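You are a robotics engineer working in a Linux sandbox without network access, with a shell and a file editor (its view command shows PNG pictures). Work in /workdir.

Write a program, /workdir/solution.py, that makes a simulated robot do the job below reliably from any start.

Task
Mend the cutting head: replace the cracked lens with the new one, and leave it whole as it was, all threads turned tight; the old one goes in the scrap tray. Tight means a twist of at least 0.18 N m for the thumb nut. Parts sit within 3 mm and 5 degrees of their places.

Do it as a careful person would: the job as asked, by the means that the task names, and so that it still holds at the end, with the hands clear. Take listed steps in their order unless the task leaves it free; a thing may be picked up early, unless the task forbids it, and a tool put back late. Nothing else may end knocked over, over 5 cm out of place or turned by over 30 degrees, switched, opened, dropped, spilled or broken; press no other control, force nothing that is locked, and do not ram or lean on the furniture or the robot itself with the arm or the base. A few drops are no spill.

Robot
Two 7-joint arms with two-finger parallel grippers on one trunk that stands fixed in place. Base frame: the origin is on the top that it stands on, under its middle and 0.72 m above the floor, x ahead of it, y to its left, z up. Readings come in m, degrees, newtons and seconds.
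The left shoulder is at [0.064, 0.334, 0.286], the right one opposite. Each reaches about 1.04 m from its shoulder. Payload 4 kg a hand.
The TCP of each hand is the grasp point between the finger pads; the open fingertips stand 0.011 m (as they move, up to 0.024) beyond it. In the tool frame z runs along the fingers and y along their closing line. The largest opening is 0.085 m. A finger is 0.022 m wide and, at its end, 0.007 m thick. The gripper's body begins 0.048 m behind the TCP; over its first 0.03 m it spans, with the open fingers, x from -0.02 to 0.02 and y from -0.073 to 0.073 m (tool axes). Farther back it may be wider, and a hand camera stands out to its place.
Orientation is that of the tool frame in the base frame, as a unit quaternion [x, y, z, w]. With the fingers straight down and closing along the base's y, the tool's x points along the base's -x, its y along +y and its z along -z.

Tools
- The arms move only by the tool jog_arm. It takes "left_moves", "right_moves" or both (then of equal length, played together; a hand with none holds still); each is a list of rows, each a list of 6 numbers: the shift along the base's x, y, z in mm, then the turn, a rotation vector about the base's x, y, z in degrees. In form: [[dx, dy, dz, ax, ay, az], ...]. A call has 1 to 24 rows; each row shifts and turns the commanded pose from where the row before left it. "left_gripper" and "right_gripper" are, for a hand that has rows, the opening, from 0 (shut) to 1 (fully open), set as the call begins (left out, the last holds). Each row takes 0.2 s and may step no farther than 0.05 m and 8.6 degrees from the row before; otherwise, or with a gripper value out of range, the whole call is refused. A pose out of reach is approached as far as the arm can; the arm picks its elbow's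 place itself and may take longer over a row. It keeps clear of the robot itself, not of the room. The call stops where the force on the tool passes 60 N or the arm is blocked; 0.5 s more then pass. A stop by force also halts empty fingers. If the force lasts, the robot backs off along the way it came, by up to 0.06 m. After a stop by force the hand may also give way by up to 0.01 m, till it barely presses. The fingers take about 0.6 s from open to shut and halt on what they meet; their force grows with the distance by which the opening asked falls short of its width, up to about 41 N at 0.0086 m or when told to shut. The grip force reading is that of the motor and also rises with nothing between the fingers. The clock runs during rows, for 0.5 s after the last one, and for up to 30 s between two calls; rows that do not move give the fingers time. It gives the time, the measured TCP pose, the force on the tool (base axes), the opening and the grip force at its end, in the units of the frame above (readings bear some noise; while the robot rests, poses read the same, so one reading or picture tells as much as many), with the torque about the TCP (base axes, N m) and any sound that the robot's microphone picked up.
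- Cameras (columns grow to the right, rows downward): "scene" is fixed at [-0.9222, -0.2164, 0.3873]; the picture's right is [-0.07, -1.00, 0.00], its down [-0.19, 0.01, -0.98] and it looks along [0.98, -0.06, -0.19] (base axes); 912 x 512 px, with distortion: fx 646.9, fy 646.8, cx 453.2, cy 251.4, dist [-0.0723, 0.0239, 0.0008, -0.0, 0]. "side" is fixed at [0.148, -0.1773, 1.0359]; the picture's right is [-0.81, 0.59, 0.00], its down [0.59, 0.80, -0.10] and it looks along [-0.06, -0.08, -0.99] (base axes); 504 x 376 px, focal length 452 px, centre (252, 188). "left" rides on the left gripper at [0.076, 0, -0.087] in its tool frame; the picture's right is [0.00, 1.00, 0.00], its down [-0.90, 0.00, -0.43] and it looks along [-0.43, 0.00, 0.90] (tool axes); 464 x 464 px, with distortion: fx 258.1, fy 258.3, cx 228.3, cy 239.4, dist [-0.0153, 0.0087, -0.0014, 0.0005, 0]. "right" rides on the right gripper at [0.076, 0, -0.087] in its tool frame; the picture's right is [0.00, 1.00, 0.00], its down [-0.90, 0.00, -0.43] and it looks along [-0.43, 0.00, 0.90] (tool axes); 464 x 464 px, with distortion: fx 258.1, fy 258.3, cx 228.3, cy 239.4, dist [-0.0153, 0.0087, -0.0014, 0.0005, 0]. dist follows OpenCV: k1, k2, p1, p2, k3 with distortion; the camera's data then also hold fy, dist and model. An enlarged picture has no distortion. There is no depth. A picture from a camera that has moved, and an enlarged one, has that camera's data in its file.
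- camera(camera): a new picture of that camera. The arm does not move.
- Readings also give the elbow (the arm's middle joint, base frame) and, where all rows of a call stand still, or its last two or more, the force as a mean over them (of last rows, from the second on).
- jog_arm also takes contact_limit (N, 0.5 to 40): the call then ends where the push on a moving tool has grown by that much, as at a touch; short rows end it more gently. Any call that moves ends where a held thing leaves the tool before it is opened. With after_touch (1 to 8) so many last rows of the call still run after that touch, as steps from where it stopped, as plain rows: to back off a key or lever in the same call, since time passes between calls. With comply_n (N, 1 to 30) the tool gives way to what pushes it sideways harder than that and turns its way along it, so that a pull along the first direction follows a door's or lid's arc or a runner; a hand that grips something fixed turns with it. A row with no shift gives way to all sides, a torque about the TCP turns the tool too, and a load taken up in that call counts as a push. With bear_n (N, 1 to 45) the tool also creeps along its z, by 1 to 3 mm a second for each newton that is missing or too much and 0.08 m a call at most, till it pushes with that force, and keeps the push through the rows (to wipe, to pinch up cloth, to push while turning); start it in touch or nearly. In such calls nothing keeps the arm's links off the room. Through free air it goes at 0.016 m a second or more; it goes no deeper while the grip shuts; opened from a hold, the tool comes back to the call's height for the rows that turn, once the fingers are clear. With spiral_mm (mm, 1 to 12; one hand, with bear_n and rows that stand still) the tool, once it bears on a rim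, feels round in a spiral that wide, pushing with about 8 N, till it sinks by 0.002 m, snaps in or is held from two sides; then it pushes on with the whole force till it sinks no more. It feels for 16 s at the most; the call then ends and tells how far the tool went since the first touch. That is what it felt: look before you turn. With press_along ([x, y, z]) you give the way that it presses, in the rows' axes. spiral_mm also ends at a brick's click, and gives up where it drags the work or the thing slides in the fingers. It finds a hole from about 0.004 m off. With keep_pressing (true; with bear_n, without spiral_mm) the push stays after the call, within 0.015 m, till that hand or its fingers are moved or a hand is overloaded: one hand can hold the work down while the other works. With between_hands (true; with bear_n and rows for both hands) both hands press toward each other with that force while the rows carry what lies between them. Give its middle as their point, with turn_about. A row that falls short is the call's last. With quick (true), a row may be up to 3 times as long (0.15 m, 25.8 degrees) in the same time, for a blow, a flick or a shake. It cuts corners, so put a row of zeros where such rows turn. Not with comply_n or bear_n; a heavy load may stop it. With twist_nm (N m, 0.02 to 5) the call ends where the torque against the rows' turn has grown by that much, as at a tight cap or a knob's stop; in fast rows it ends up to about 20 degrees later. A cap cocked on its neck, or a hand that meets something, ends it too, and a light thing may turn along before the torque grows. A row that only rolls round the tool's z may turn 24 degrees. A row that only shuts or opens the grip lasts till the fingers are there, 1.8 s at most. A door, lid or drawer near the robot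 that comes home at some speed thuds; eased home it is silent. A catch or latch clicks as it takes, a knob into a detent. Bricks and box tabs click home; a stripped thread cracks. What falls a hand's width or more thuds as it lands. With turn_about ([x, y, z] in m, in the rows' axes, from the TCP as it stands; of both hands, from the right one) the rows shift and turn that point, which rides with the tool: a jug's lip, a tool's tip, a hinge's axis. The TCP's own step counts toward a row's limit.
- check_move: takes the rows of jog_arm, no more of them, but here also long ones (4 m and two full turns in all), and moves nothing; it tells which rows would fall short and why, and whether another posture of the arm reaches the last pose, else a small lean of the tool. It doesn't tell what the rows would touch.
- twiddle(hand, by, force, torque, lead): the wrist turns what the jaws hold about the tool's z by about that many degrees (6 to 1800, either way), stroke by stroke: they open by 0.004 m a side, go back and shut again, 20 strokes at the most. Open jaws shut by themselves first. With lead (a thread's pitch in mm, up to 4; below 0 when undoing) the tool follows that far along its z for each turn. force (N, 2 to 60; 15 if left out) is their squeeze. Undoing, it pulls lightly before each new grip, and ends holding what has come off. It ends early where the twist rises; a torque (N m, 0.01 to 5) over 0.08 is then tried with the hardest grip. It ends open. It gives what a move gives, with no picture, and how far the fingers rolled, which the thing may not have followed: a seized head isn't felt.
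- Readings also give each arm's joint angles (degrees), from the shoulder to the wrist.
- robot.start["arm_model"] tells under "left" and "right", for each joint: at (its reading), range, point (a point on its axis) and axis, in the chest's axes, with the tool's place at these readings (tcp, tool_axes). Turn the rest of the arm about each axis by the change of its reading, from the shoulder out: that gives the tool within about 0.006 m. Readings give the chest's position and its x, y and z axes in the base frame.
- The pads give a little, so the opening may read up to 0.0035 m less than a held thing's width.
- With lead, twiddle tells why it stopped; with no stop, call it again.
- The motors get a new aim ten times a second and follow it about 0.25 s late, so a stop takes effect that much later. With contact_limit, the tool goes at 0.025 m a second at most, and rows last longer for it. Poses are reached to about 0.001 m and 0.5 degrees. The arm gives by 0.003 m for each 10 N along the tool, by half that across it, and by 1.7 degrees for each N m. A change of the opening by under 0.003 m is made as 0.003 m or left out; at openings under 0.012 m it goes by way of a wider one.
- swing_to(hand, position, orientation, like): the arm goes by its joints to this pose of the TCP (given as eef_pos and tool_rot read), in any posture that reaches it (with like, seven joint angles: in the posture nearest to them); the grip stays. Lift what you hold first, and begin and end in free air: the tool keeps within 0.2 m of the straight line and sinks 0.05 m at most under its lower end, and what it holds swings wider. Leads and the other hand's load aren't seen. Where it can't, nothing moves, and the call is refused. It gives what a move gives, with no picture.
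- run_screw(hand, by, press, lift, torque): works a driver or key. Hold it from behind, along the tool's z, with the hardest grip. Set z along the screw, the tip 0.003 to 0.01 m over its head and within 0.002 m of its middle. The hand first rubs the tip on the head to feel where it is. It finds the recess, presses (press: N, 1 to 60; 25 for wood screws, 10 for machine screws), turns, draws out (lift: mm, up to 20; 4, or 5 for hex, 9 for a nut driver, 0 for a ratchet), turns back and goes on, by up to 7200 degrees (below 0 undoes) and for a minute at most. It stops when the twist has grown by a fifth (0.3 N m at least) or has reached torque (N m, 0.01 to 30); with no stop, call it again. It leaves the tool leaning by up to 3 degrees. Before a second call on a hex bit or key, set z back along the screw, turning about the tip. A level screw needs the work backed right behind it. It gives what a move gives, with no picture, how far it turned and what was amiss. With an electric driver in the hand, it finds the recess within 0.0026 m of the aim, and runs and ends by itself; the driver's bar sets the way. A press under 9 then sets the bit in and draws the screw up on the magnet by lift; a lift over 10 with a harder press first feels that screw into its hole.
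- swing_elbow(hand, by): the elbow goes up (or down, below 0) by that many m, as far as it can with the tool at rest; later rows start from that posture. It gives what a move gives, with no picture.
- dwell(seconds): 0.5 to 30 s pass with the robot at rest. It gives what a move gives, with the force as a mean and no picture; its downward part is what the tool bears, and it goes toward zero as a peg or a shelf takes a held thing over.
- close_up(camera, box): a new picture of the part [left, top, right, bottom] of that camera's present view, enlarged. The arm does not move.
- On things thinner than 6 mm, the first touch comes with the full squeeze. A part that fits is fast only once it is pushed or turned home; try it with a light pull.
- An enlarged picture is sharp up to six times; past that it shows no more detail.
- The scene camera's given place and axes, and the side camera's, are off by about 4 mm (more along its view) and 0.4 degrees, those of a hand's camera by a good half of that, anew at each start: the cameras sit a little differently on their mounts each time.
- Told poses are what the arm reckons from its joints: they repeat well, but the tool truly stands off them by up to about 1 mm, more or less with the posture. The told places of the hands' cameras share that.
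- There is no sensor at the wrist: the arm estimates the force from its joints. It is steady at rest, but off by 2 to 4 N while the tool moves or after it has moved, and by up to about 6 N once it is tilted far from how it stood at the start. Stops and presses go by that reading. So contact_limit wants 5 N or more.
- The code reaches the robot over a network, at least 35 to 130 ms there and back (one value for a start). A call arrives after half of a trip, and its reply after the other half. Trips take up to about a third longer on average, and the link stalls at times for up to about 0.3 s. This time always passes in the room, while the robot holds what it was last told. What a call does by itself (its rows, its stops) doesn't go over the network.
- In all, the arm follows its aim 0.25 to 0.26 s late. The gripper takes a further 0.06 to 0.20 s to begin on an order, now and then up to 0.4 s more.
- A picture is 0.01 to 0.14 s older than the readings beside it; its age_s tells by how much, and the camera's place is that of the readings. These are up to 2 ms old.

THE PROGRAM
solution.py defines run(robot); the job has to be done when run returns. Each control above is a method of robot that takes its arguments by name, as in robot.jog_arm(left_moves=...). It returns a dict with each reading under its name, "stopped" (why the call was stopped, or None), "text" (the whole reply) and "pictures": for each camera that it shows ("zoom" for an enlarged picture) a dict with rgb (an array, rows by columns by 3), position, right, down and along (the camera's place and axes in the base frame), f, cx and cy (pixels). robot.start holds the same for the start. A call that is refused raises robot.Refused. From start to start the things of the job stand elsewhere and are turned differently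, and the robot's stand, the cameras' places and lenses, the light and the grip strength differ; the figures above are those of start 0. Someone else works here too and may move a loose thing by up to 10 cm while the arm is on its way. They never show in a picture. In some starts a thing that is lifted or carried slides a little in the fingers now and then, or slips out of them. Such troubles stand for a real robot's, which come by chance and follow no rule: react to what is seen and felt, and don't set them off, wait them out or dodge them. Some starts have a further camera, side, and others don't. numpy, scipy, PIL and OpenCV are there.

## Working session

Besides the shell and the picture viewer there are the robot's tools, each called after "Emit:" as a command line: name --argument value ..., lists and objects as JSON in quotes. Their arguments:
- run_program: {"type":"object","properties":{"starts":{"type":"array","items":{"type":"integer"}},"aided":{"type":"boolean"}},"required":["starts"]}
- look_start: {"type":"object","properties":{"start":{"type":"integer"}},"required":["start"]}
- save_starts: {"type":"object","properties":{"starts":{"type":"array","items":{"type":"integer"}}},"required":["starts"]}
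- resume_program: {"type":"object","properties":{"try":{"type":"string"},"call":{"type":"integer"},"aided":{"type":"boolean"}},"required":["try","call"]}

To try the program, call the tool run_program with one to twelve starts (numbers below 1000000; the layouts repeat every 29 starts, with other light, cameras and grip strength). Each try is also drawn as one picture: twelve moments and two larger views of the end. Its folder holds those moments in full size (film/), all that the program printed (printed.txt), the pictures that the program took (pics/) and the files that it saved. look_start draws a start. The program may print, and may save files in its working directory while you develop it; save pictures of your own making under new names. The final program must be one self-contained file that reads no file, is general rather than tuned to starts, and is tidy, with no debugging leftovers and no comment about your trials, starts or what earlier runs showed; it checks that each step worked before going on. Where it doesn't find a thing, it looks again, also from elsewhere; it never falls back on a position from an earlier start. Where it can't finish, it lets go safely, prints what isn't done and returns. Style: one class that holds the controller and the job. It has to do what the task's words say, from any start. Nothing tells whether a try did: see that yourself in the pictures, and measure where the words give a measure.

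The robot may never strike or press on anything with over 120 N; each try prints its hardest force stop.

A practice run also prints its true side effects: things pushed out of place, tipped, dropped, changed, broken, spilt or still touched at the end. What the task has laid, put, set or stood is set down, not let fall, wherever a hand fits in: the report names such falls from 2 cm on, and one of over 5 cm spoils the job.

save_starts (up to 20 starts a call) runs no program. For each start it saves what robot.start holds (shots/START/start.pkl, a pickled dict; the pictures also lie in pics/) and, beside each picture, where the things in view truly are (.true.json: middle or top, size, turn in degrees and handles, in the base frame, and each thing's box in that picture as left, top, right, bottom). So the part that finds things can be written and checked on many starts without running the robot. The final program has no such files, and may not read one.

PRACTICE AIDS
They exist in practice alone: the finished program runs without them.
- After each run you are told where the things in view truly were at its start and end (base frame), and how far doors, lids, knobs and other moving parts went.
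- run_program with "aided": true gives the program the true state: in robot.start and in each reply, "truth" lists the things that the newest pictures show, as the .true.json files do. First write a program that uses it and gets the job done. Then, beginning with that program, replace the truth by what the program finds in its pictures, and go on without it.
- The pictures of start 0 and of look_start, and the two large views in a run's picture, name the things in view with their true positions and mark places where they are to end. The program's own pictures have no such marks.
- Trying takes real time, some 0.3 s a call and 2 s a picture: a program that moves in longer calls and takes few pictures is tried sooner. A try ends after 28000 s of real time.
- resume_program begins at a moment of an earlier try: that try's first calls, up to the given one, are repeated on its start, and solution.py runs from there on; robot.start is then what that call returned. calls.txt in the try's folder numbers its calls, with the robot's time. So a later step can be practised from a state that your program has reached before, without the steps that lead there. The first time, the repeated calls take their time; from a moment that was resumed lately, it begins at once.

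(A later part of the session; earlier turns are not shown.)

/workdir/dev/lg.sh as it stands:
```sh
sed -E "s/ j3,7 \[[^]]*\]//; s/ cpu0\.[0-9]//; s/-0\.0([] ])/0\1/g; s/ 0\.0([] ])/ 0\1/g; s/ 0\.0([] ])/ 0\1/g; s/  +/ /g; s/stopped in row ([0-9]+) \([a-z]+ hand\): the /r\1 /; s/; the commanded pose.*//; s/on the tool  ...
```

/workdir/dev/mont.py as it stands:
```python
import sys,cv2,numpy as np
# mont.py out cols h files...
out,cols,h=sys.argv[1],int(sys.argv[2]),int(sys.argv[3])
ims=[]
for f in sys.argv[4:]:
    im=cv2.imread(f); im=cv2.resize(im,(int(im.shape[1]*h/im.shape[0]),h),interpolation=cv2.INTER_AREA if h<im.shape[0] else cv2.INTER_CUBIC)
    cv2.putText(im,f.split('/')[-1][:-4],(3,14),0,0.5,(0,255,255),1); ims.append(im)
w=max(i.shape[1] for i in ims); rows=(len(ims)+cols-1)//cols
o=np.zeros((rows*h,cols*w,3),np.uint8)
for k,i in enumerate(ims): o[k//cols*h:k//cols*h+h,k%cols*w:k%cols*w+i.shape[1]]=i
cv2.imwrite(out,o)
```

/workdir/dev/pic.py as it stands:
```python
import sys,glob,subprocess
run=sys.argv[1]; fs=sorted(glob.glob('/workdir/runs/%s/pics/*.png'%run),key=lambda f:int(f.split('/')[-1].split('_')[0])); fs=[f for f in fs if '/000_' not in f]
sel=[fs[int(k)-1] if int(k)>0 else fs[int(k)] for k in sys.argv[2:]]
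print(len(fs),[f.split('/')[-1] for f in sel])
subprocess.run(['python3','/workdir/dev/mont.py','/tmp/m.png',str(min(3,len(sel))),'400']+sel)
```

```bash
cd /workdir; for s in 2 9 27 12 10 17 22 24 6 7 14 15; do echo "== $s: slips $(grep -c 'left the tool' runs/014_start$s/log.txt) searches $(grep -c '> search' runs/014_start$s/log.txt) checks $(grep -c 'check(' runs/014_start$s/log.txt) $(grep -h 'Stopped\|could not withdraw' runs/014_start$s/log.txt)"; done; sh dev/lg.sh runs/014_start14/log.txt | tail -22 | cut -c1-330
```

```text
== 2: slips 0 searches 1 checks 48 
== 9: slips 1 searches 1 checks 0 Stopped: the second thumb nut would not go to the head.
== 27: slips 2 searches 2 checks 182 Stopped: the first thumb nut does not get tight.
== 12: slips 3 searches 3 checks 55 
== 10: slips 0 searches 0 checks 55 
== 17: slips 0 searches 0 checks 25 Stopped: the window cell would not go to the bench.
== 22: slips 0 searches 0 checks 167 Stopped: the first thumb nut does not get tight.
== 24: slips 0 searches 0 checks 50 
== 6: slips 0 searches 0 checks 1 
== 7: slips 0 searches 1 checks 56 
== 14: slips 0 searches 0 checks 184 Stopped: the first thumb nut does not get tight.
== 15: slips 0 searches 0 checks 52 
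#770 check(first_short<stroke) 2 rows: left hand would fall short: row 2 (row 2: the arm would meet the other arm; short by 0 m and 8.0 degrees; no clear posture reaches the last pose from here; it does with the tool turned by [-15.0, 2.0, 0] degrees about the base axes)
#771 760s l grip<release [151.8 -251.1 133.3 -69.4 0.4 -0.2] F [-0.4 0.4 0.3] T-0.06 w34.3 
#772 check(first_short<stroke) 10 rows: left hand would fall short: row 1, 2, 3, 4, 5, 6, 7, 8, 9, 10 (row 1: the arm would meet the robot's body; short by 0 m and 8.0 degrees; another posture of the arm reaches the last pose)
#773 761s l grip<take_hold [152.0 -251.4 133.3 -69.3 -0.1 -0.2] F [-1.1 0.9 0.2] T-0.10 w25.8 
#774 check(first_short<stroke) 2 rows: left hand would fall short: row 2 (row 2: the arm would meet the other arm; short by 0 m and 8.0 degrees; no clear posture reaches the last pose from here; it does with the tool turned by [-15.0, 2.0, 0] degrees about the base axes)
#775 762s l grip<release [152.0 -251.5 133.2 -69.4 0.4 -0.2] F [-0.7 0.6 -0.2] T-0.09 w34.3 
#776 check(first_short<stroke) 10 rows: left hand would fall short: row 1, 2, 3, 4, 5, 6, 7, 8, 9, 10 (row 1: the arm would meet the robot's body; short by 0 m and 8.0 degrees; another posture of the arm reaches the last pose)
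#777 763s l grip<take_hold [151.8 -251.5 133.2 -69.3 0.4 0.3] F [-0.6 1.3 0.8] T-0.13 w25.8 
#778 check(first_short<stroke) 2 rows: left hand would fall short: row 2 (row 2: the arm would meet the other arm; short by 0 m and 8.0 degrees; no clear posture reaches the last pose from here; it does with the tool turned by [-15.0, 2.0, 0] degrees about the base axes)
#779 764s l grip<release [151.9 -251.5 133.2 -69.3 0.4 -0.2] F [-0.1 1.1 1.3] T-0.16 w34.3 
#780 check(first_short<stroke) 10 rows: left hand would fall short: row 1, 2, 3, 4, 5, 6, 7, 8, 9, 10 (row 1: the arm would meet the robot's body; short by 0 m and 8.0 degrees; another posture of the arm reaches the last pose)
#781 765s l grip<take_hold [151.8 -251.4 133.3 -69.2 0.4 0.3] F [-1.2 2.3 1.5] T-0.16 w25.8 
#782 check(first_short<stroke) 2 rows: left hand would fall short: row 2 (row 2: the arm would meet the other arm; short by 0 m and 8.0 degrees; no clear posture reaches the last pose from here; it does with the tool turned by [-15.0, 2.0, 0] degrees about the base axes)
#783 766s l grip<release [151.8 -251.4 133.2 -69.2 0.4 0.3] F [-0.9 1.9 1.1] T-0.19 w34.3 
#784 check(first_short<stroke) 10 rows: left hand would fall short: row 1, 2, 3, 4, 5, 6, 7, 8, 9, 10 (row 1: the arm would meet the robot's body; short by 0 m and 8.0 degrees; another posture of the arm reaches the last pose)
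#785 767s l grip<take_hold [151.8 -251.4 133.3 -69.2 0.4 0.3] F [-0.9 1.8 1.5] T-0.15 w25.8 
Stopped: the first thumb nut does not get tight.
#786 768s l grip<release [151.8 -251.4 133.2 -69.2 0.4 0.3] F [-1.0 1.8 1.1] T-0.17 w44.5 
#787 check(first_short<travel) 12 rows: left hand would fall short: row 3, 4, 5, 6 (row 3: the arm would meet the other arm; short by 0.014 m and 0 degrees; another posture of the arm reaches the last pose)
#788 check(first_short<travel) 12 rows: left hand would fall short: row 1, 2, 3, 4, 5, 6 (row 1: the arm would meet the other arm; short by 0.016 m and 0 degrees; another posture of the arm reaches the last pose)
 > travel FAILED [340.0 240.0 400.0 -10.0 0 0]
Not done: the second thumb nut is not on the head; the first thumb nut is not tightened; the second thumb nut is not tightened.
```

```bash
cd /workdir && n=$(grep -n "approach first thumb nut -> head" runs/014_start14/log.txt | cut -d: -f1); tail -n +$n runs/014_start14/log.txt | grep -v "pic " | sed -n 8,48p | sed -E 's/left hand would fall short//; s/; no clear.*//; s/; another.*//' | cut -c1-190; echo; n=$(grep -n "approach first thumb nut -> bench" runs/014_start14/log.txt | cut -d: -f1); tail -n +$n runs/014_start14/log.txt | grep -v "pic " | sed -n 1,22p | sed -E 's/left hand would fall short//; s/; no clear.*//; s/; another.*//' | cut -c1-190
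```

```text
   > pick first thumb nut True cpu0.1
#448 563s l follow<travel [151.9 -251.5 154.6 -14.1 0.3 0.2] F [-0.9 1.8 0.0] T-0.07 w25.8 j3,7 [31 -51]  
   > fit p43 first thumb nut [151.7 -251.7 109.5 -14.1 0.3 0.2] q1.00 d[0.1 -0.4 -0.3 -0.0 -0.0 0.0] TRUE [153 -252] z110 yaw-82 tilt0 cpu0.0
   > measure_grasp [-0.1 0.4 45.1 -0.0 -0.0 0.0] cpu0.1
#450 564s l glide<align [152.5 -251.1 144.0 -14.1 -0.0 -0.3] F [-0.2 1.8 1.0] T0.06 w25.8 j3,7 [31 -51]  
#451 565s l glide<align [151.4 -251.4 142.6 -13.6 0.3 0.2] F [-0.6 1.3 1.1] T0.04 w25.8 j3,7 [31 -52]  
#452 566s l glide<align [152.3 -250.9 143.6 -14.1 -0.4 -0.1] F [-0.7 0.7 0.0] T0.05 w25.8 j3,7 [31 -51]  
#453 568s l lower<thread_on [151.9 -251.4 134.6 -14.1 0.2 -0.0] F [-1.2 2.4 3.9] T0.09 w25.8 j3,7 [30 -51]  
#454 check(first_short<stroke) 6 rows: : row 2, 3, 4, 5, 6 (row 2: the arm would meet the robot's body; short by 0.0 m and 9.0 degrees
#455 569s l grip<release [151.9 -251.4 134.5 -14.1 0.2 -0.0] F [-0.2 1.2 -0.1] T0.11 w34.3 j3,7 [30 -51]  
#457 571s l turn<regrip [151.9 -251.4 132.5 68.8 0.2 0.1] F [-1.0 -0.4 -1.0] T0.09 w34.3 j3,7 [50 -124]  
#458 572s l glide<align [151.8 -251.6 134.6 68.7 0.2 0.1] F [-0.7 -0.4 -1.5] T0.10 w34.3 j3,7 [49 -124]  
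#459 573s l grip<take_hold [151.9 -251.6 134.8 68.7 -0.0 -0.2] F [-2.0 -1.0 -1.7] T0.05 w25.5 j3,7 [49 -124]  
#460 check(first_short<stroke) 12 rows: : row 12 (row 12: the arm would meet the other arm; short by 0.0 m and 7.0 degrees
#461 576s l turn<screw [152.1 -251.5 134.5 -68.9 -0.3 -0.2] F [-0.4 1.2 1.0] T0.06 w25.5 j3,7 [-10 -17]  
#462 576s l grip<release [152.0 -251.6 134.5 -68.9 -0.3 -0.2] F [-0.4 0.8 0.8] T0.11 w34.3 j3,7 [-10 -17]  
#464 580s l turn<regrip [151.8 -251.3 134.8 68.7 0.1 -0.1] F [-1.1 -1.0 -0.3] T0.04 w34.3 j3,7 [40 -129]  
#465 581s l grip<take_hold [152.0 -251.2 134.7 68.7 -0.0 -0.2] F [-1.1 -1.1 0.0] T0.09 w25.5 j3,7 [40 -129]  
#466 check(first_short<stroke) 12 rows: : row 12 (row 12: the arm would meet the other arm; short by 0.0 m and 7.0 degrees
#467 584s l turn<screw [152.1 -251.8 134.5 -69.0 -0.2 -0.0] F [0.4 0.2 0.1] T0.13 w25.5 j3,7 [-10 -17]  
#468 585s l grip<release [152.1 -251.9 134.3 -69.0 -0.2 -0.0] F [0.2 0.3 0.3] T0.16 w34.3 j3,7 [-10 -17]  
#470 588s l turn<regrip [151.7 -251.4 134.3 68.7 -0.3 0.1] F [-0.4 0.6 -0.2] T0.00 w34.3 j3,7 [44 -127]  
#471 589s l grip<take_hold [151.9 -251.8 134.6 68.8 -0.3 0.1] F [0.1 0.7 0.5] T0.01 w25.8 j3,7 [44 -128]  
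#472 check(first_short<stroke) 12 rows: : row 12 (row 12: the arm would meet the other arm; short by 0.0 m and 7.0 degrees
#473 592s l turn<screw [152.0 -251.4 134.4 -69.1 -0.2 -0.1] F [-0.4 1.8 0.8] T0.01 w25.8 j3,7 [-12 -18]  
#474 593s l grip<release [152.0 -251.4 134.3 -69.1 -0.2 -0.1] F [-0.2 1.2 0.7] T0.00 w34.3 j3,7 [-12 -18]  
#476 596s l turn<regrip [151.5 -251.7 134.6 68.9 0.2 -0.0] F [-0.5 0.2 1.1] T-0.03 w34.3 j3,7 [42 -128]  
#477 598s l grip<take_hold [152.0 -251.5 134.4 68.4 -0.0 -0.0] F [-0.7 0.9 0.6] T0.10 w25.8 j3,7 [42 -128]  
#478 check(first_short<stroke) 12 rows: : row 12 (row 12: the arm would meet the other arm; short by 0.0 m and 7.0 degrees
#479 601s l turn<screw [152.1 -251.6 134.1 -69.3 -0.3 -0.1] F [0.4 -0.6 0.4] T0.15 w25.8 j3,7 [-12 -18]  
#480 602s l comes_free<screw [152.1 -251.6 134.1 -69.3 -0.3 -0.1] F [0.7 -3.0 -7.4] T0.14 w25.8 j3,7 [-12 -18]  
#481 604s l comes_free<screw [152.1 -251.6 134.1 -69.3 -0.3 -0.1] F [0.3 -1.0 0.3] T0.14 w25.8 j3,7 [-12 -18]  
#482 605s l grip<release [152.0 -251.9 134.5 -69.3 -0.3 -0.1] F [-0.1 0.7 0.4] T0.15 w34.3 j3,7 [-12 -18]  
#483 check(first_short<stroke) 10 rows: : row 1, 2, 3, 4, 5, 6, 7, 8, 9, 10 (row 1: the arm would meet the robot's body; short by 0.0 m and 7.0 degrees
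#484 606s l glide<align [152.0 -251.4 132.8 -69.3 0.3 0.1] F [0.0 1.0 -0.1] T0.10 w34.3 j3,7 [-12 -18]  
#485 608s l grip<take_hold [152.1 -251.2 132.9 -69.3 0.3 0.1] F [0.0 1.1 0.6] T0.12 w25.8 j3,7 [-12 -18]  
#486 check(first_short<stroke) 2 rows: : row 2 (row 2: the arm would meet the other arm; short by 0.0 m and 8.0 degrees
#487 609s l grip<release [152.0 -251.2 132.8 -69.3 0.3 0.1] F [0.3 0.9 0.0] T0.09 w34.3 j3,7 [-12 -18]  
#488 check(first_short<stroke) 10 rows: : row 1, 2, 3, 4, 5, 6, 7, 8, 9, 10 (row 1: the arm would meet the robot's body; short by 0.0 m and 8.0 degrees
#489 610s l grip<take_hold [152.0 -251.2 132.9 -69.3 0.3 0.1] F [-0.1 0.8 0.4] T0.12 w25.8 j3,7 [-12 -18]  
#490 check(first_short<stroke) 2 rows: : row 2 (row 2: the arm would meet the other arm; short by 0.0 m and 8.0 degrees

   > approach first thumb nut -> bench via bench grasp [0.0 0.0 44.8 0.0 -0.0 0.0] cpu1.4
#32 51s l glide<align [152.1 -250.8 155.3 -14.0 -0.0 -0.2] F [-0.4 0.4 -0.1] T-0.06 w44.5 j3,7 [12 -61]  
#33 52s l glide<align [152.3 -251.9 155.3 -14.0 -0.0 -0.2] F [-0.7 0.3 -0.5] T-0.07 w44.5 j3,7 [12 -61]  
#34 53s l glide<align [152.3 -251.8 154.3 -13.6 -0.3 0.4] F [-0.9 -0.9 0.2] T-0.11 w44.5 j3,7 [12 -62]  
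#35 54s l lower<pick [151.7 -251.7 128.9 -13.9 0.0 0.1] F [-0.9 0.0 0.2] T0.14 w44.5 j3,7 [12 -61]  
#36 56s l grip<take_hold [151.7 -251.5 128.8 -14.0 0.0 0.1] F [-0.8 1.0 1.6] T0.14 w25.5 j3,7 [12 -61]  
#38 57s l turn<unscrew [151.9 -251.8 128.9 68.7 0.1 0.2] F [0.1 -0.7 0.6] T0.13 w25.5 j3,7 [33 -132]  
#39 58s l grip<release [152.0 -251.7 128.9 68.7 0.1 0.2] F [-0.4 -0.4 0.4] T0.12 w34.3 j3,7 [33 -132]  
#40 check(first_short<stroke) 12 rows: : row 8, 9, 10, 11, 12 (row 8: the arm would meet the robot's body; short by 0.0 m and 14.0 degrees
#41 60s l turn<regrip [152.2 -251.9 129.0 -14.1 -0.1 0.1] F [-0.7 -0.1 -0.7] T-0.05 w34.3 j3,7 [-4 -69]  
#42 61s l grip<take_hold [152.1 -251.6 128.8 -14.0 -0.1 0.1] F [-0.6 0.7 -0.2] T-0.05 w25.5 j3,7 [-4 -69]  
#44 63s l turn<unscrew [152.1 -251.4 129.0 68.7 0.1 0.1] F [-1.2 -0.2 -0.6] T0.04 w25.5 j3,7 [26 -136]  
#45 64s l grip<release [152.1 -251.4 129.0 68.7 0.1 0.1] F [-0.6 -0.5 -0.6] T0.03 w34.3 j3,7 [26 -136]  
#46 check(first_short<stroke) 12 rows: : row 8, 9, 10, 11, 12 (row 8: the arm would meet the robot's body; short by 0.0 m and 14.0 degrees
#47 66s l turn<regrip [151.8 -252.0 128.5 -14.0 0.0 0.2] F [-1.0 0.0 1.1] T-0.14 w34.3 j3,7 [-4 -69]  
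#48 67s l grip<take_hold [151.6 -251.5 129.1 -14.0 0.0 0.3] F [-1.2 2.4 2.2] T-0.08 w25.8 j3,7 [-4 -69]  
#50 69s l turn<unscrew [151.9 -251.8 129.3 68.7 0.2 0.1] F [0.4 -1.3 0.1] T0.02 w25.8 j3,7 [26 -136]  
#51 70s l grip<release [151.8 -251.8 129.2 68.7 0.2 0.1] F [0.3 -1.3 0.0] T0.02 w34.3 j3,7 [26 -136]  
#52 check(first_short<stroke) 12 rows: : row 8, 9, 10, 11, 12 (row 8: the arm would meet the robot's body; short by 0.0 m and 14.0 degrees
#53 72s l turn<regrip [152.0 -251.7 128.9 -13.9 0.0 0.3] F [-1.3 -0.1 0.5] T0.09 w34.3 j3,7 [-3 -69]  
#54 73s l grip<take_hold [152.2 -251.6 128.9 -13.9 0.0 0.3] F [-0.9 -0.2 0.9] T0.07 w25.5 j3,7 [-3 -69]  
#56 74s l turn<unscrew [152.1 -251.3 129.1 68.9 -0.1 0.1] F [-0.5 -0.5 1.1] T0.05 w25.5 j3,7 [26 -136]  
```

View /workdir/runs/014_start14/film.png

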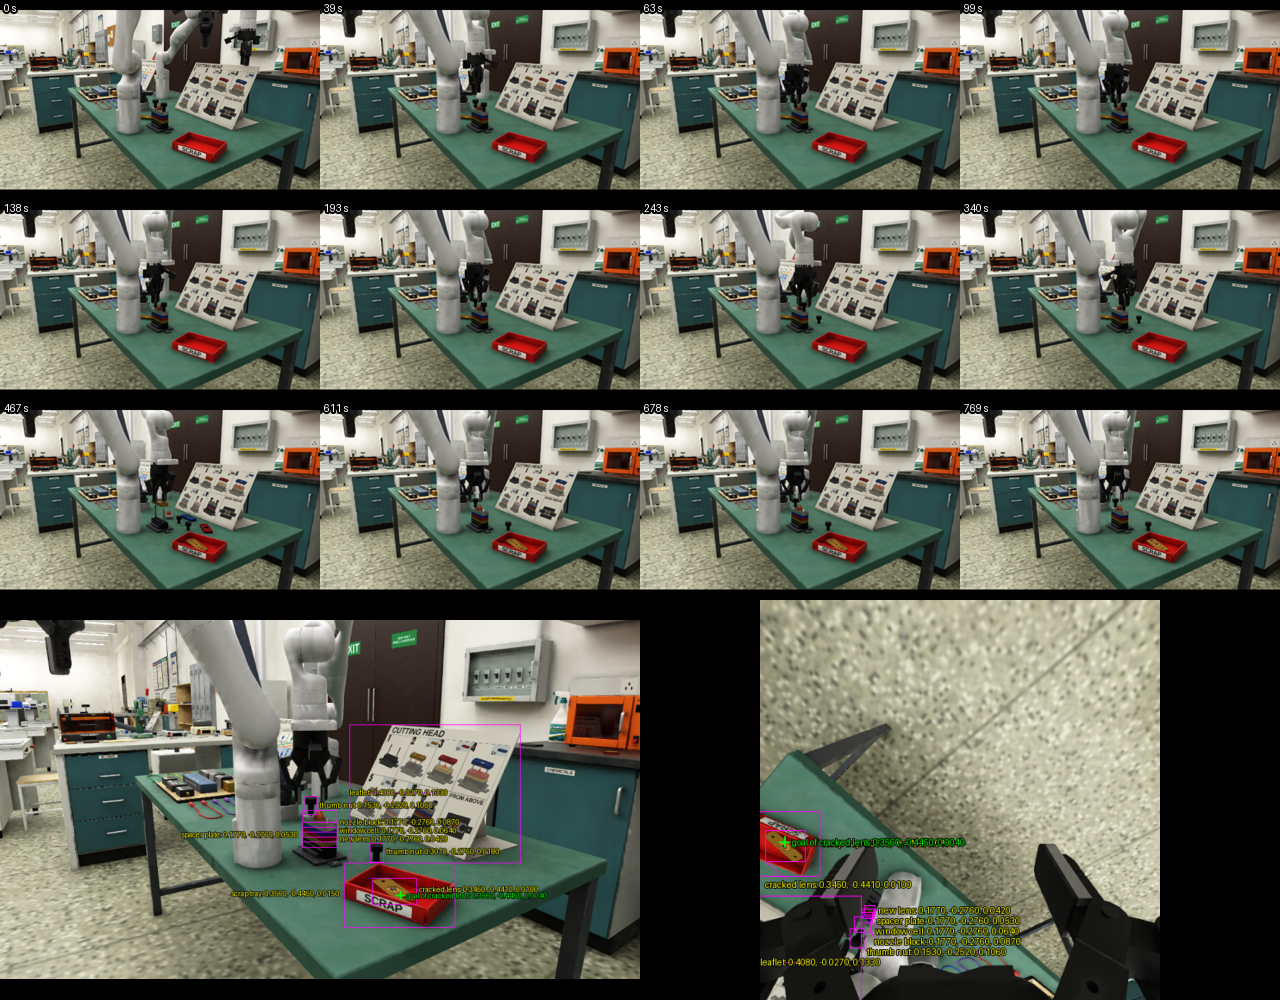

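```bash
cd /workdir && n=$(grep -n "approach second thumb nut -> head" runs/014_start9/log.txt | head -1| cut -d: -f1); tail -n +$n runs/014_start9/log.txt > /tmp/a.txt; sh dev/lg.sh /tmp/a.txt | sed -n 1,26p | cut -c1-170; echo ....; sh dev/lg.sh runs/014_start9/log.txt | grep -v "regrip\|unscrew\|take_hold\|align\|release" | sed -n 14,60p | cut -c1-170
```

```text
 > approach second thumb nut -> head via head grasp [0.0 0 44.8 0 0 0]
 > locate p45 second thumb nut [162.6 -37.4 0 -80.0 0 0] q1.00 TRUE [162 -37] z0 yaw132 tilt0
#464 704s l glide<align [163.1 -37.8 100.7 -80.0 -0.1 -0.2] F [0.3 0.7 0.3] T-0.01 w44.4 
#465 704s l glide<align [162.8 -37.3 100.0 -80.0 -0.1 -0.2] F [0.4 1.3 -0.2] T-0.01 w44.4 
#466 708s l lower<pick [162.3 -37.0 44.2 -80.0 0.1 0.2] F [0.9 1.2 0.2] T0.08 w44.4 
#467 709s l grip<take_hold [162.4 -37.1 44.4 -80.0 0.1 0.2] F [1.1 1.1 0.2] T0.09 w25.6 
#468 710s l rise<pick [162.1 -37.0 77.8 -80.0 0.1 0.2] F [1.1 1.2 1.0] T-0.02 w0.0 STOP r5 held thing left the tool
#469 711s l grip<release [162.0 -37.3 78.1 -80.0 0.1 0.2] F [1.7 1.2 2.0] T0.06 w44.4 
 > pick second thumb nut False
 > locate p47 second thumb nut [134.2 -77.6 35.0 180.0 0 180.0] q0.90 TRUE [134 -77] z0 yaw164 tilt180
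 > search second thumb nut cpu1.0
#473 715s l follow<travel [133.7 -77.4 80.1 -80.0 0.3 0.4] F [0.6 1.2 -0.3] T0.05 w44.4 
 > approach second thumb nut -> head via bench grasp [0.0 0 9.8 180.0 0 180.0]
 > locate p48 second thumb nut [134.4 -77.8 35.0 100.0 0 180.0] q0.94 TRUE [134 -77] z0 yaw164 tilt180
#475 716s l glide<align [134.5 -77.6 80.2 -80.0 0 -0.3] F [2.7 1.0 0] T0.16 w44.4 
#476 719s l lower<pick [134.9 -77.0 25.1 -80.0 0 -0.2] F [2.5 1.7 1.0] T0.14 w44.4 
#477 720s l grip<take_hold [134.5 -77.9 25.0 -80.0 -0.4 0] F [3.0 1.2 0.6] T0.12 w26.0 
#478 722s l rise<pick [134.3 -78.1 80.4 -80.0 -0.2 0.1] F [-0.6 0.7 -0.3] T-0.01 w26.0 
 > pick second thumb nut True
#480 725s l follow<travel [287.4 -37.0 80.8 -60.0 -0.2 -0.1] F [0.4 0 -1.3] T0.15 w26.0 
 > fit p49 second thumb nut [288.9 -36.6 90.3 120.0 0.2 -179.9] q0.50 d[-0.4 1.5 0.3 0 0 0] TRUE [288 -37] z56 yaw-176 tilt180
 > measure_grasp [4.4 -0.9 15.6 -180.0 7.0 -180.0]
#482 726s l glide<align [284.1 -34.0 74.9 -60.1 -7.1 0.1] F [0.6 -0.2 0.3] T0.03 w26.0 
#483 727s l glide<align [284.3 -34.1 73.7 -60.1 -7.1 0.1] F [1.0 0.8 1.2] T0.05 w26.0 
#484 731s l lower<set_down [284.6 -34.9 25.4 -60.1 -7.1 0.1] F [0.5 1.0 1.4] T0.12 w26.0 STOP r12 force 
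#485 732s l lower<set_down [284.6 -34.6 25.5 -60.1 -7.2 0.1] F [0.0 1.6 0.8] T0.18 w26.0 STOP r2 force 
....
 > fit p11 nozzle block [222.5 70.0 70.5 89.9 0 0] q0.67 d[5.5 0.8 0.5 0 0 0] TRUE [220 70] z70 yaw90 tilt0
 > fit p11 nozzle block [222.5 70.0 70.5 89.9 0 0] q0.67 d[-4.5 0.8 0.5 0 0 0] TRUE [220 70] z70 yaw90 tilt0
#23 37s l follow<travel [209.5 84.8 175.7 -57.8 -0.5 -0.1] F [0.8 1.1 0.7] T0.07 w43.6 
 > fit p13 nozzle block [221.7 68.1 70.4 89.9 0 0] q0.67 d[-1.5 1.5 0.4 0 0 0] TRUE [220 70] z70 yaw90 tilt0
 > fit p13 nozzle block [221.7 68.1 70.4 89.9 0 0] q0.67 d[3.5 1.5 0.4 0 0 0] TRUE [220 70] z70 yaw90 tilt0
 > fit p13 nozzle block [221.7 68.1 70.4 89.9 0 0] q0.67 d[-6.5 1.5 0.4 0 0 0] TRUE [220 70] z70 yaw90 tilt0
#26 40s l raise_elbow<travel [209.2 85.1 175.5 -57.6 -0.3 -0.1] F [0.9 -0.2 2.1] T0.21 w43.6 left hand out of reach, approached as far as the arm can: row 1
#28 43s l follow<travel [238.4 85.2 175.4 -132.7 -0.1 0] F [-0.1 0.5 -0.8] T0.37 w43.6 
 > fit p15 nozzle block [220.0 68.5 70.3 89.9 0 0] q0.66 d[-1.1 3.3 0.3 0 0 0] TRUE [220 70] z70 yaw90 tilt0
 > fit p15 nozzle block [220.0 68.5 70.3 89.9 0 0] q0.66 d[3.9 3.3 0.3 0 0 0] TRUE [220 70] z70 yaw90 tilt0
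 > fit p15 nozzle block [220.0 68.5 70.3 89.9 0 0] q0.66 d[-6.1 3.3 0.3 0 0 0] TRUE [220 70] z70 yaw90 tilt0
 > measure_head [221.0 69.5 0 89.9 0 0] cam [-1.6 0.1 -0.4] cpu1.1
#32 47s l follow<travel [221.0 103.8 155.3 -54.3 0.3 -0.2] F [1.2 0.3 0.8] T-0.10 w43.6 
 > approach first thumb nut -> bench via bench grasp [0.0 0 44.8 0 0 0] cpu1.5
#33 49s l lower<pick [221.4 103.7 129.2 -54.4 0.3 -0.2] F [0.2 1.1 1.5] T0.24 w43.6 
#110 180s l rise<pick [220.6 103.3 154.6 55.5 -0.1 -0.2] F [0.9 0 0.2] T0.15 w25.6 
 > pick first thumb nut True
#111 181s l raise_elbow<travel [220.8 103.3 154.5 55.5 -0.1 -0.2] F [1.5 -0.6 0.2] T0.28 w25.6 left hand out of reach, approached as far as the arm can: row 1
#113 186s l follow<travel [288.7 -37.7 98.6 -59.8 0 0.2] F [0.1 1.3 1.0] T0.02 w25.6 
 > fit p16 first thumb nut [288.7 -37.0 53.0 -59.8 0 0.2] q0.65 d[-0.6 0.2 -0.8 0 0 0] TRUE [288 -37] z54 yaw128 tilt0
 > measure_grasp [0.6 -0.2 45.6 0 0 0]
#116 191s l lower<set_down [288.2 -38.2 44.5 -60.3 0 -0.3] F [0.8 2.4 1.7] T0.16 w25.6 
#118 194s l rise<leave [288.1 -38.1 101.2 -60.3 0 -0.3] F [0.7 -1.4 1.8] T0.13 w44.4 
 > locate p17 first thumb nut [288.3 -38.6 0 -60.1 0 0] q0.92 TRUE [287 -38] z0 yaw128 tilt0
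 > put first thumb nut bench now bench
#121 197s l follow<travel [220.3 35.7 154.2 -61.0 0 0.3] F [1.6 1.5 3.0] T0.22 w44.4 
 > approach second thumb nut -> bench via bench grasp [0.0 0 44.8 0 0 0]
#123 199s l lower<pick [220.9 35.3 128.5 -61.0 0.1 -0.3] F [0.8 0.8 0.8] T0.24 w44.4 
#195 319s l rise<pick [220.6 35.1 154.0 48.9 0 -0.1] F [1.0 0.9 -0.2] T0.19 w25.6 
 > pick second thumb nut True
#197 323s l follow<travel [163.0 -37.4 99.5 -60.0 0.1 0.1] F [0.4 0.3 0.6] T0.15 w25.6 
 > fit p18 second thumb nut [163.2 -37.6 54.7 -60.0 0.1 0.1] q0.97 d[0.3 0 0 0 0 0] TRUE [162 -37] z55 yaw132 tilt0
 > measure_grasp [-0.3 0 44.8 0 0 0]
#202 329s l lower<set_down [161.9 -36.6 44.1 -60.2 0.1 -0.1] F [0.3 1.6 3.0] T0.28 w25.6 
#204 332s l rise<leave [162.2 -36.8 99.5 -60.2 0.1 -0.2] F [0.2 0.6 -0.8] T0.13 w44.4 
 > locate p19 second thumb nut [162.7 -37.5 0 -60.1 0 0] q0.94 TRUE [162 -37] z0 yaw132 tilt0
 > put second thumb nut bench now bench
#207 335s l follow<travel [220.9 69.9 136.6 -90.2 -0.2 0] F [1.3 0.3 0.8] T0.10 w44.4 
 > approach nozzle block -> bench via bench grasp [0.0 0 26.5 0 0 0]
#208 338s l lower<pick [220.9 69.6 95.9 -90.2 0 0] F [1.1 0.2 -0.6] T0.19 w44.4 
#210 341s l rise<pick [220.8 69.6 136.5 -90.2 0 0] F [0.1 0.2 -2.1] T0.04 w35.2 
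 > pick nozzle block True
#212 344s l follow<travel [325.0 62.5 80.6 -90.2 0 -0.2] F [1.1 1.1 0.1] T0.05 w35.2 
 > fit p20 nozzle block [325.2 62.6 54.5 -90.1 0 -0.2] q0.83 d[-0.1 0.2 0.4 0.1 0 0] TRUE [324 63] z55 yaw90 tilt0
 > measure_grasp [0.1 -0.2 26.1 -0.1 0 0]
#214 347s l lower<set_down [325.0 62.7 25.8 -90.2 0 0] F [0.9 0.2 3.5] T0.00 w35.2 
#216 351s l rise<leave [325.4 62.2 81.3 -90.2 0.2 0.4] F [-0.1 0.9 0.1] T0.16 w44.8 
```

```bash
cd /workdir && n=$(grep -n "approach window cell" runs/014_start17/log.txt | head -1| cut -d: -f1); tail -n +$((n-22)) runs/014_start17/log.txt > /tmp/a.txt; sh dev/lg.sh /tmp/a.txt | sed -n 1,45p | cut -c1-190; echo ...; sh dev/lg.sh /tmp/a.txt | tail -8 | cut -c1-190
```

```text
#284 371s l follow<travel [177.3 -275.7 136.1 -45.2 0.2 -0.1] F [-0.7 1.1 -1.6] T-0.05 w44.5 
 > approach nozzle block -> bench via bench grasp [0.0 0 26.5 0 0 0]
#285 373s l lower<pick [177.1 -276.2 96.0 -45.2 0 -0.1] F [0.1 2.4 0] T0.05 w44.5 
#286 375s l grip<take_hold [177.1 -276.2 95.9 -45.2 0 -0.1] F [-0.3 2.3 0] T0.05 w35.2 
#287 376s l rise<pick [176.7 -275.8 136.2 -45.2 0 -0.1] F [0.7 0.8 -2.4] T-0.17 w35.2 
 > pick nozzle block True
 > travel FAILED [150.0 37.5 81.5 -105.0 0 0] cpu3.1
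#289 384s l follow<travel [11.7 -150.7 81.7 -105.0 -0.1 0.1] F [-0.3 0.6 -1.7] T0.09 w35.2 
 > fit p20 nozzle block [11.6 -150.2 55.9 -104.7 -0.1 0.1] q0.82 d[-0.5 -0.3 0.7 0.3 0 0] TRUE [12 -150] z55 yaw-105 tilt0
 > measure_grasp [0.5 0.3 25.8 -0.3 0 0]
#291 385s l glide<align [12.8 -149.9 81.3 -105.3 -0.1 0.1] F [-0.6 0.8 -1.2] T0.15 w35.2 
#292 385s l glide<align [12.3 -151.2 80.7 -105.3 -0.1 0.1] F [-1.0 1.2 -0.6] T0.08 w35.2 
#293 386s l glide<align [12.3 -151.2 80.9 -105.3 -0.1 0.1] F [-0.9 1.1 -0.4] T0.09 w35.2 
#294 389s l lower<set_down [12.3 -150.6 26.0 -105.3 -0.2 0] F [-0.5 0.1 1.0] T0.06 w35.2 
#295 390s l grip<release [12.7 -150.4 24.7 -105.3 0 -0.2] F [0.2 0.2 0.8] T0.06 w44.8 
#296 392s l rise<leave [12.7 -150.7 80.8 -105.3 0 -0.2] F [-1.4 0.9 -0.3] T-0.22 w44.8 
 > locate p21 nozzle block [12.6 -150.4 0 -105.1 0 0] q0.95 TRUE [12 -151] z0 yaw-105 tilt0
 > put nozzle block bench now bench cpu3.4
#298 check(first_short<travel) 13 rows: left hand would fall short: row 10, 11, 12, 13 (row 10: the arm would meet the other arm; short by 0.023 m and 0 degrees; another posture of the arm r
#300 396s l follow<travel [177.6 -275.3 136.5 -45.0 0.2 -0.1] F [0.5 2.1 -1.4] T-0.14 w44.8 
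 > approach window cell -> bench via bench grasp [0.0 0 26.5 0 0 0]
#301 397s l glide<align [176.8 -275.6 136.6 -45.0 0.1 -0.1] F [-0.3 2.9 -1.2] T-0.19 w44.8 
#302 400s l lower<pick [176.7 -276.0 84.9 -45.0 0.1 -0.1] F [0.1 1.4 0.3] T0.06 w44.8 
#303 402s l grip<take_hold [176.6 -276.3 85.2 -44.9 0 0.3] F [0.2 3.6 -0.2] T-0.16 w35.2 
#304 404s l rise<pick [176.9 -275.5 137.1 -44.9 -0.1 0.1] F [0.8 0.8 -2.5] T-0.26 w35.2 
 > pick window cell True
 > travel FAILED [150.0 37.5 81.5 -105.0 0 0] cpu3.0
 > travel FAILED [162.5 62.5 81.5 -135.0 0 0] cpu3.2
 > travel FAILED [362.5 62.5 81.5 -45.0 0 0] cpu3.4
 > travel FAILED [300.0 100.0 81.5 -45.0 0 0] cpu3.5
 > travel FAILED [450.0 12.5 81.5 -45.0 0 0] cpu3.4
 > travel FAILED [262.5 125.0 81.5 -45.0 0 0] cpu2.3
 > travel FAILED [387.5 50.0 81.5 15.0 0 0] cpu2.2
 > travel FAILED [287.5 125.0 81.5 -75.0 0 0] cpu2.5
 > travel FAILED [150.0 37.5 81.5 -105.0 0 0] cpu2.8
 > travel FAILED [162.5 62.5 81.5 -135.0 0 0] cpu3.1
 > travel FAILED [362.5 62.5 81.5 -45.0 0 0] cpu3.4
 > travel FAILED [300.0 100.0 81.5 -45.0 0 0] cpu3.7
 > travel FAILED [450.0 12.5 81.5 -45.0 0 0] cpu3.7
 > travel FAILED [262.5 125.0 81.5 -45.0 0 0] cpu3.7
 > travel FAILED [387.5 50.0 81.5 15.0 0 0] cpu3.5
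 > travel FAILED [287.5 125.0 81.5 -75.0 0 0] cpu3.6
 > travel FAILED [150.0 37.5 81.5 -105.0 0 0] cpu3.1
 > travel FAILED [162.5 62.5 81.5 -135.0 0 0] cpu3.2
 > travel FAILED [362.5 62.5 81.5 -45.0 0 0] cpu3.0
...
 > travel FAILED [287.5 125.0 81.5 -75.0 0 0] cpu3.6
 > put window cell bench now hand cpu154.3
#305 437s l lower<withdraw [176.8 -276.4 85.1 -45.0 -0.1 0.1] F [-1.1 0.9 0.9] T0.13 w35.2 STOP r13 force 
#306 438s l lower<withdraw [176.7 -276.3 85.1 -45.0 -0.1 0.1] F [-1.2 0.7 0.4] T0.11 w35.2 STOP r3 force 
#307 439s l grip<release [176.7 -276.3 85.1 -45.0 -0.1 0.1] F [-1.2 1.0 0.5] T0.11 w44.5 
#309 445s l follow<travel [281.2 148.0 400.5 -10.3 0 -0.1] F [-1.1 0.5 0.3] T-0.06 w44.5 
#310 446s l follow<travel [339.8 240.0 400.0 -10.3 0.1 -0.2] F [0.0 -0.5 0] T-0.11 w44.5 
Not done: the new lens is not on the head; the window cell is not on the head; the nozzle block is not on the head; the first thumb nut is not on the head; the second thumb nut is not on the
```

```bash
cd /workdir && sh dev/lg.sh runs/014_start9/log.txt | tail -14 | cut -c1-170; python3 dev/pic.py 014_start9 47 48 49; python3 - <<'EOF'
import cv2,numpy as np
a=cv2.imread('/workdir/runs/014_start17/map1.png'); b=cv2.imread('/tmp/m.png')
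a=cv2.resize(a[80:440,150:650],None,fx=2,fy=2,interpolation=cv2.INTER_NEAREST)
cv2.imwrite('/tmp/a.png',a)
EOF
```

```text
 > measure_grasp [4.4 -0.9 15.6 -180.0 7.0 -180.0]
#482 726s l glide<align [284.1 -34.0 74.9 -60.1 -7.1 0.1] F [0.6 -0.2 0.3] T0.03 w26.0 
#483 727s l glide<align [284.3 -34.1 73.7 -60.1 -7.1 0.1] F [1.0 0.8 1.2] T0.05 w26.0 
#484 731s l lower<set_down [284.6 -34.9 25.4 -60.1 -7.1 0.1] F [0.5 1.0 1.4] T0.12 w26.0 STOP r12 force 
#485 732s l lower<set_down [284.6 -34.6 25.5 -60.1 -7.2 0.1] F [0.0 1.6 0.8] T0.18 w26.0 STOP r2 force 
#486 734s l rise<leave [284.9 -34.1 74.3 -60.1 -6.8 0] F [0.6 1.9 -0.6] T0.18 w26.0 
 > put second thumb nut bench now hand cpu2.0
Stopped: the second thumb nut would not go to the head.
 > put second thumb nut bench now hand cpu1.8
#487 740s l lower<withdraw [284.7 -34.1 25.4 -60.1 -6.7 0.1] F [1.3 1.4 1.2] T0.16 w26.0 STOP r11 force 
#488 742s l lower<withdraw [284.9 -34.4 25.4 -60.1 -6.8 0] F [1.2 1.5 2.3] T0.05 w26.0 STOP r2 force 
#489 742s l grip<release [284.9 -34.3 25.3 -60.1 -6.7 0.1] F [1.3 1.2 1.8] T0.06 w44.4 
#491 747s l follow<travel [339.7 239.7 400.1 -10.2 0.2 -0.2] F [0.8 0.1 0.5] T-0.04 w44.4 
Not done: the second thumb nut is not on the head; the second thumb nut is not tightened.
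49 ['521_zoom.png', '524_zoom.png', '531_zoom.png']
```

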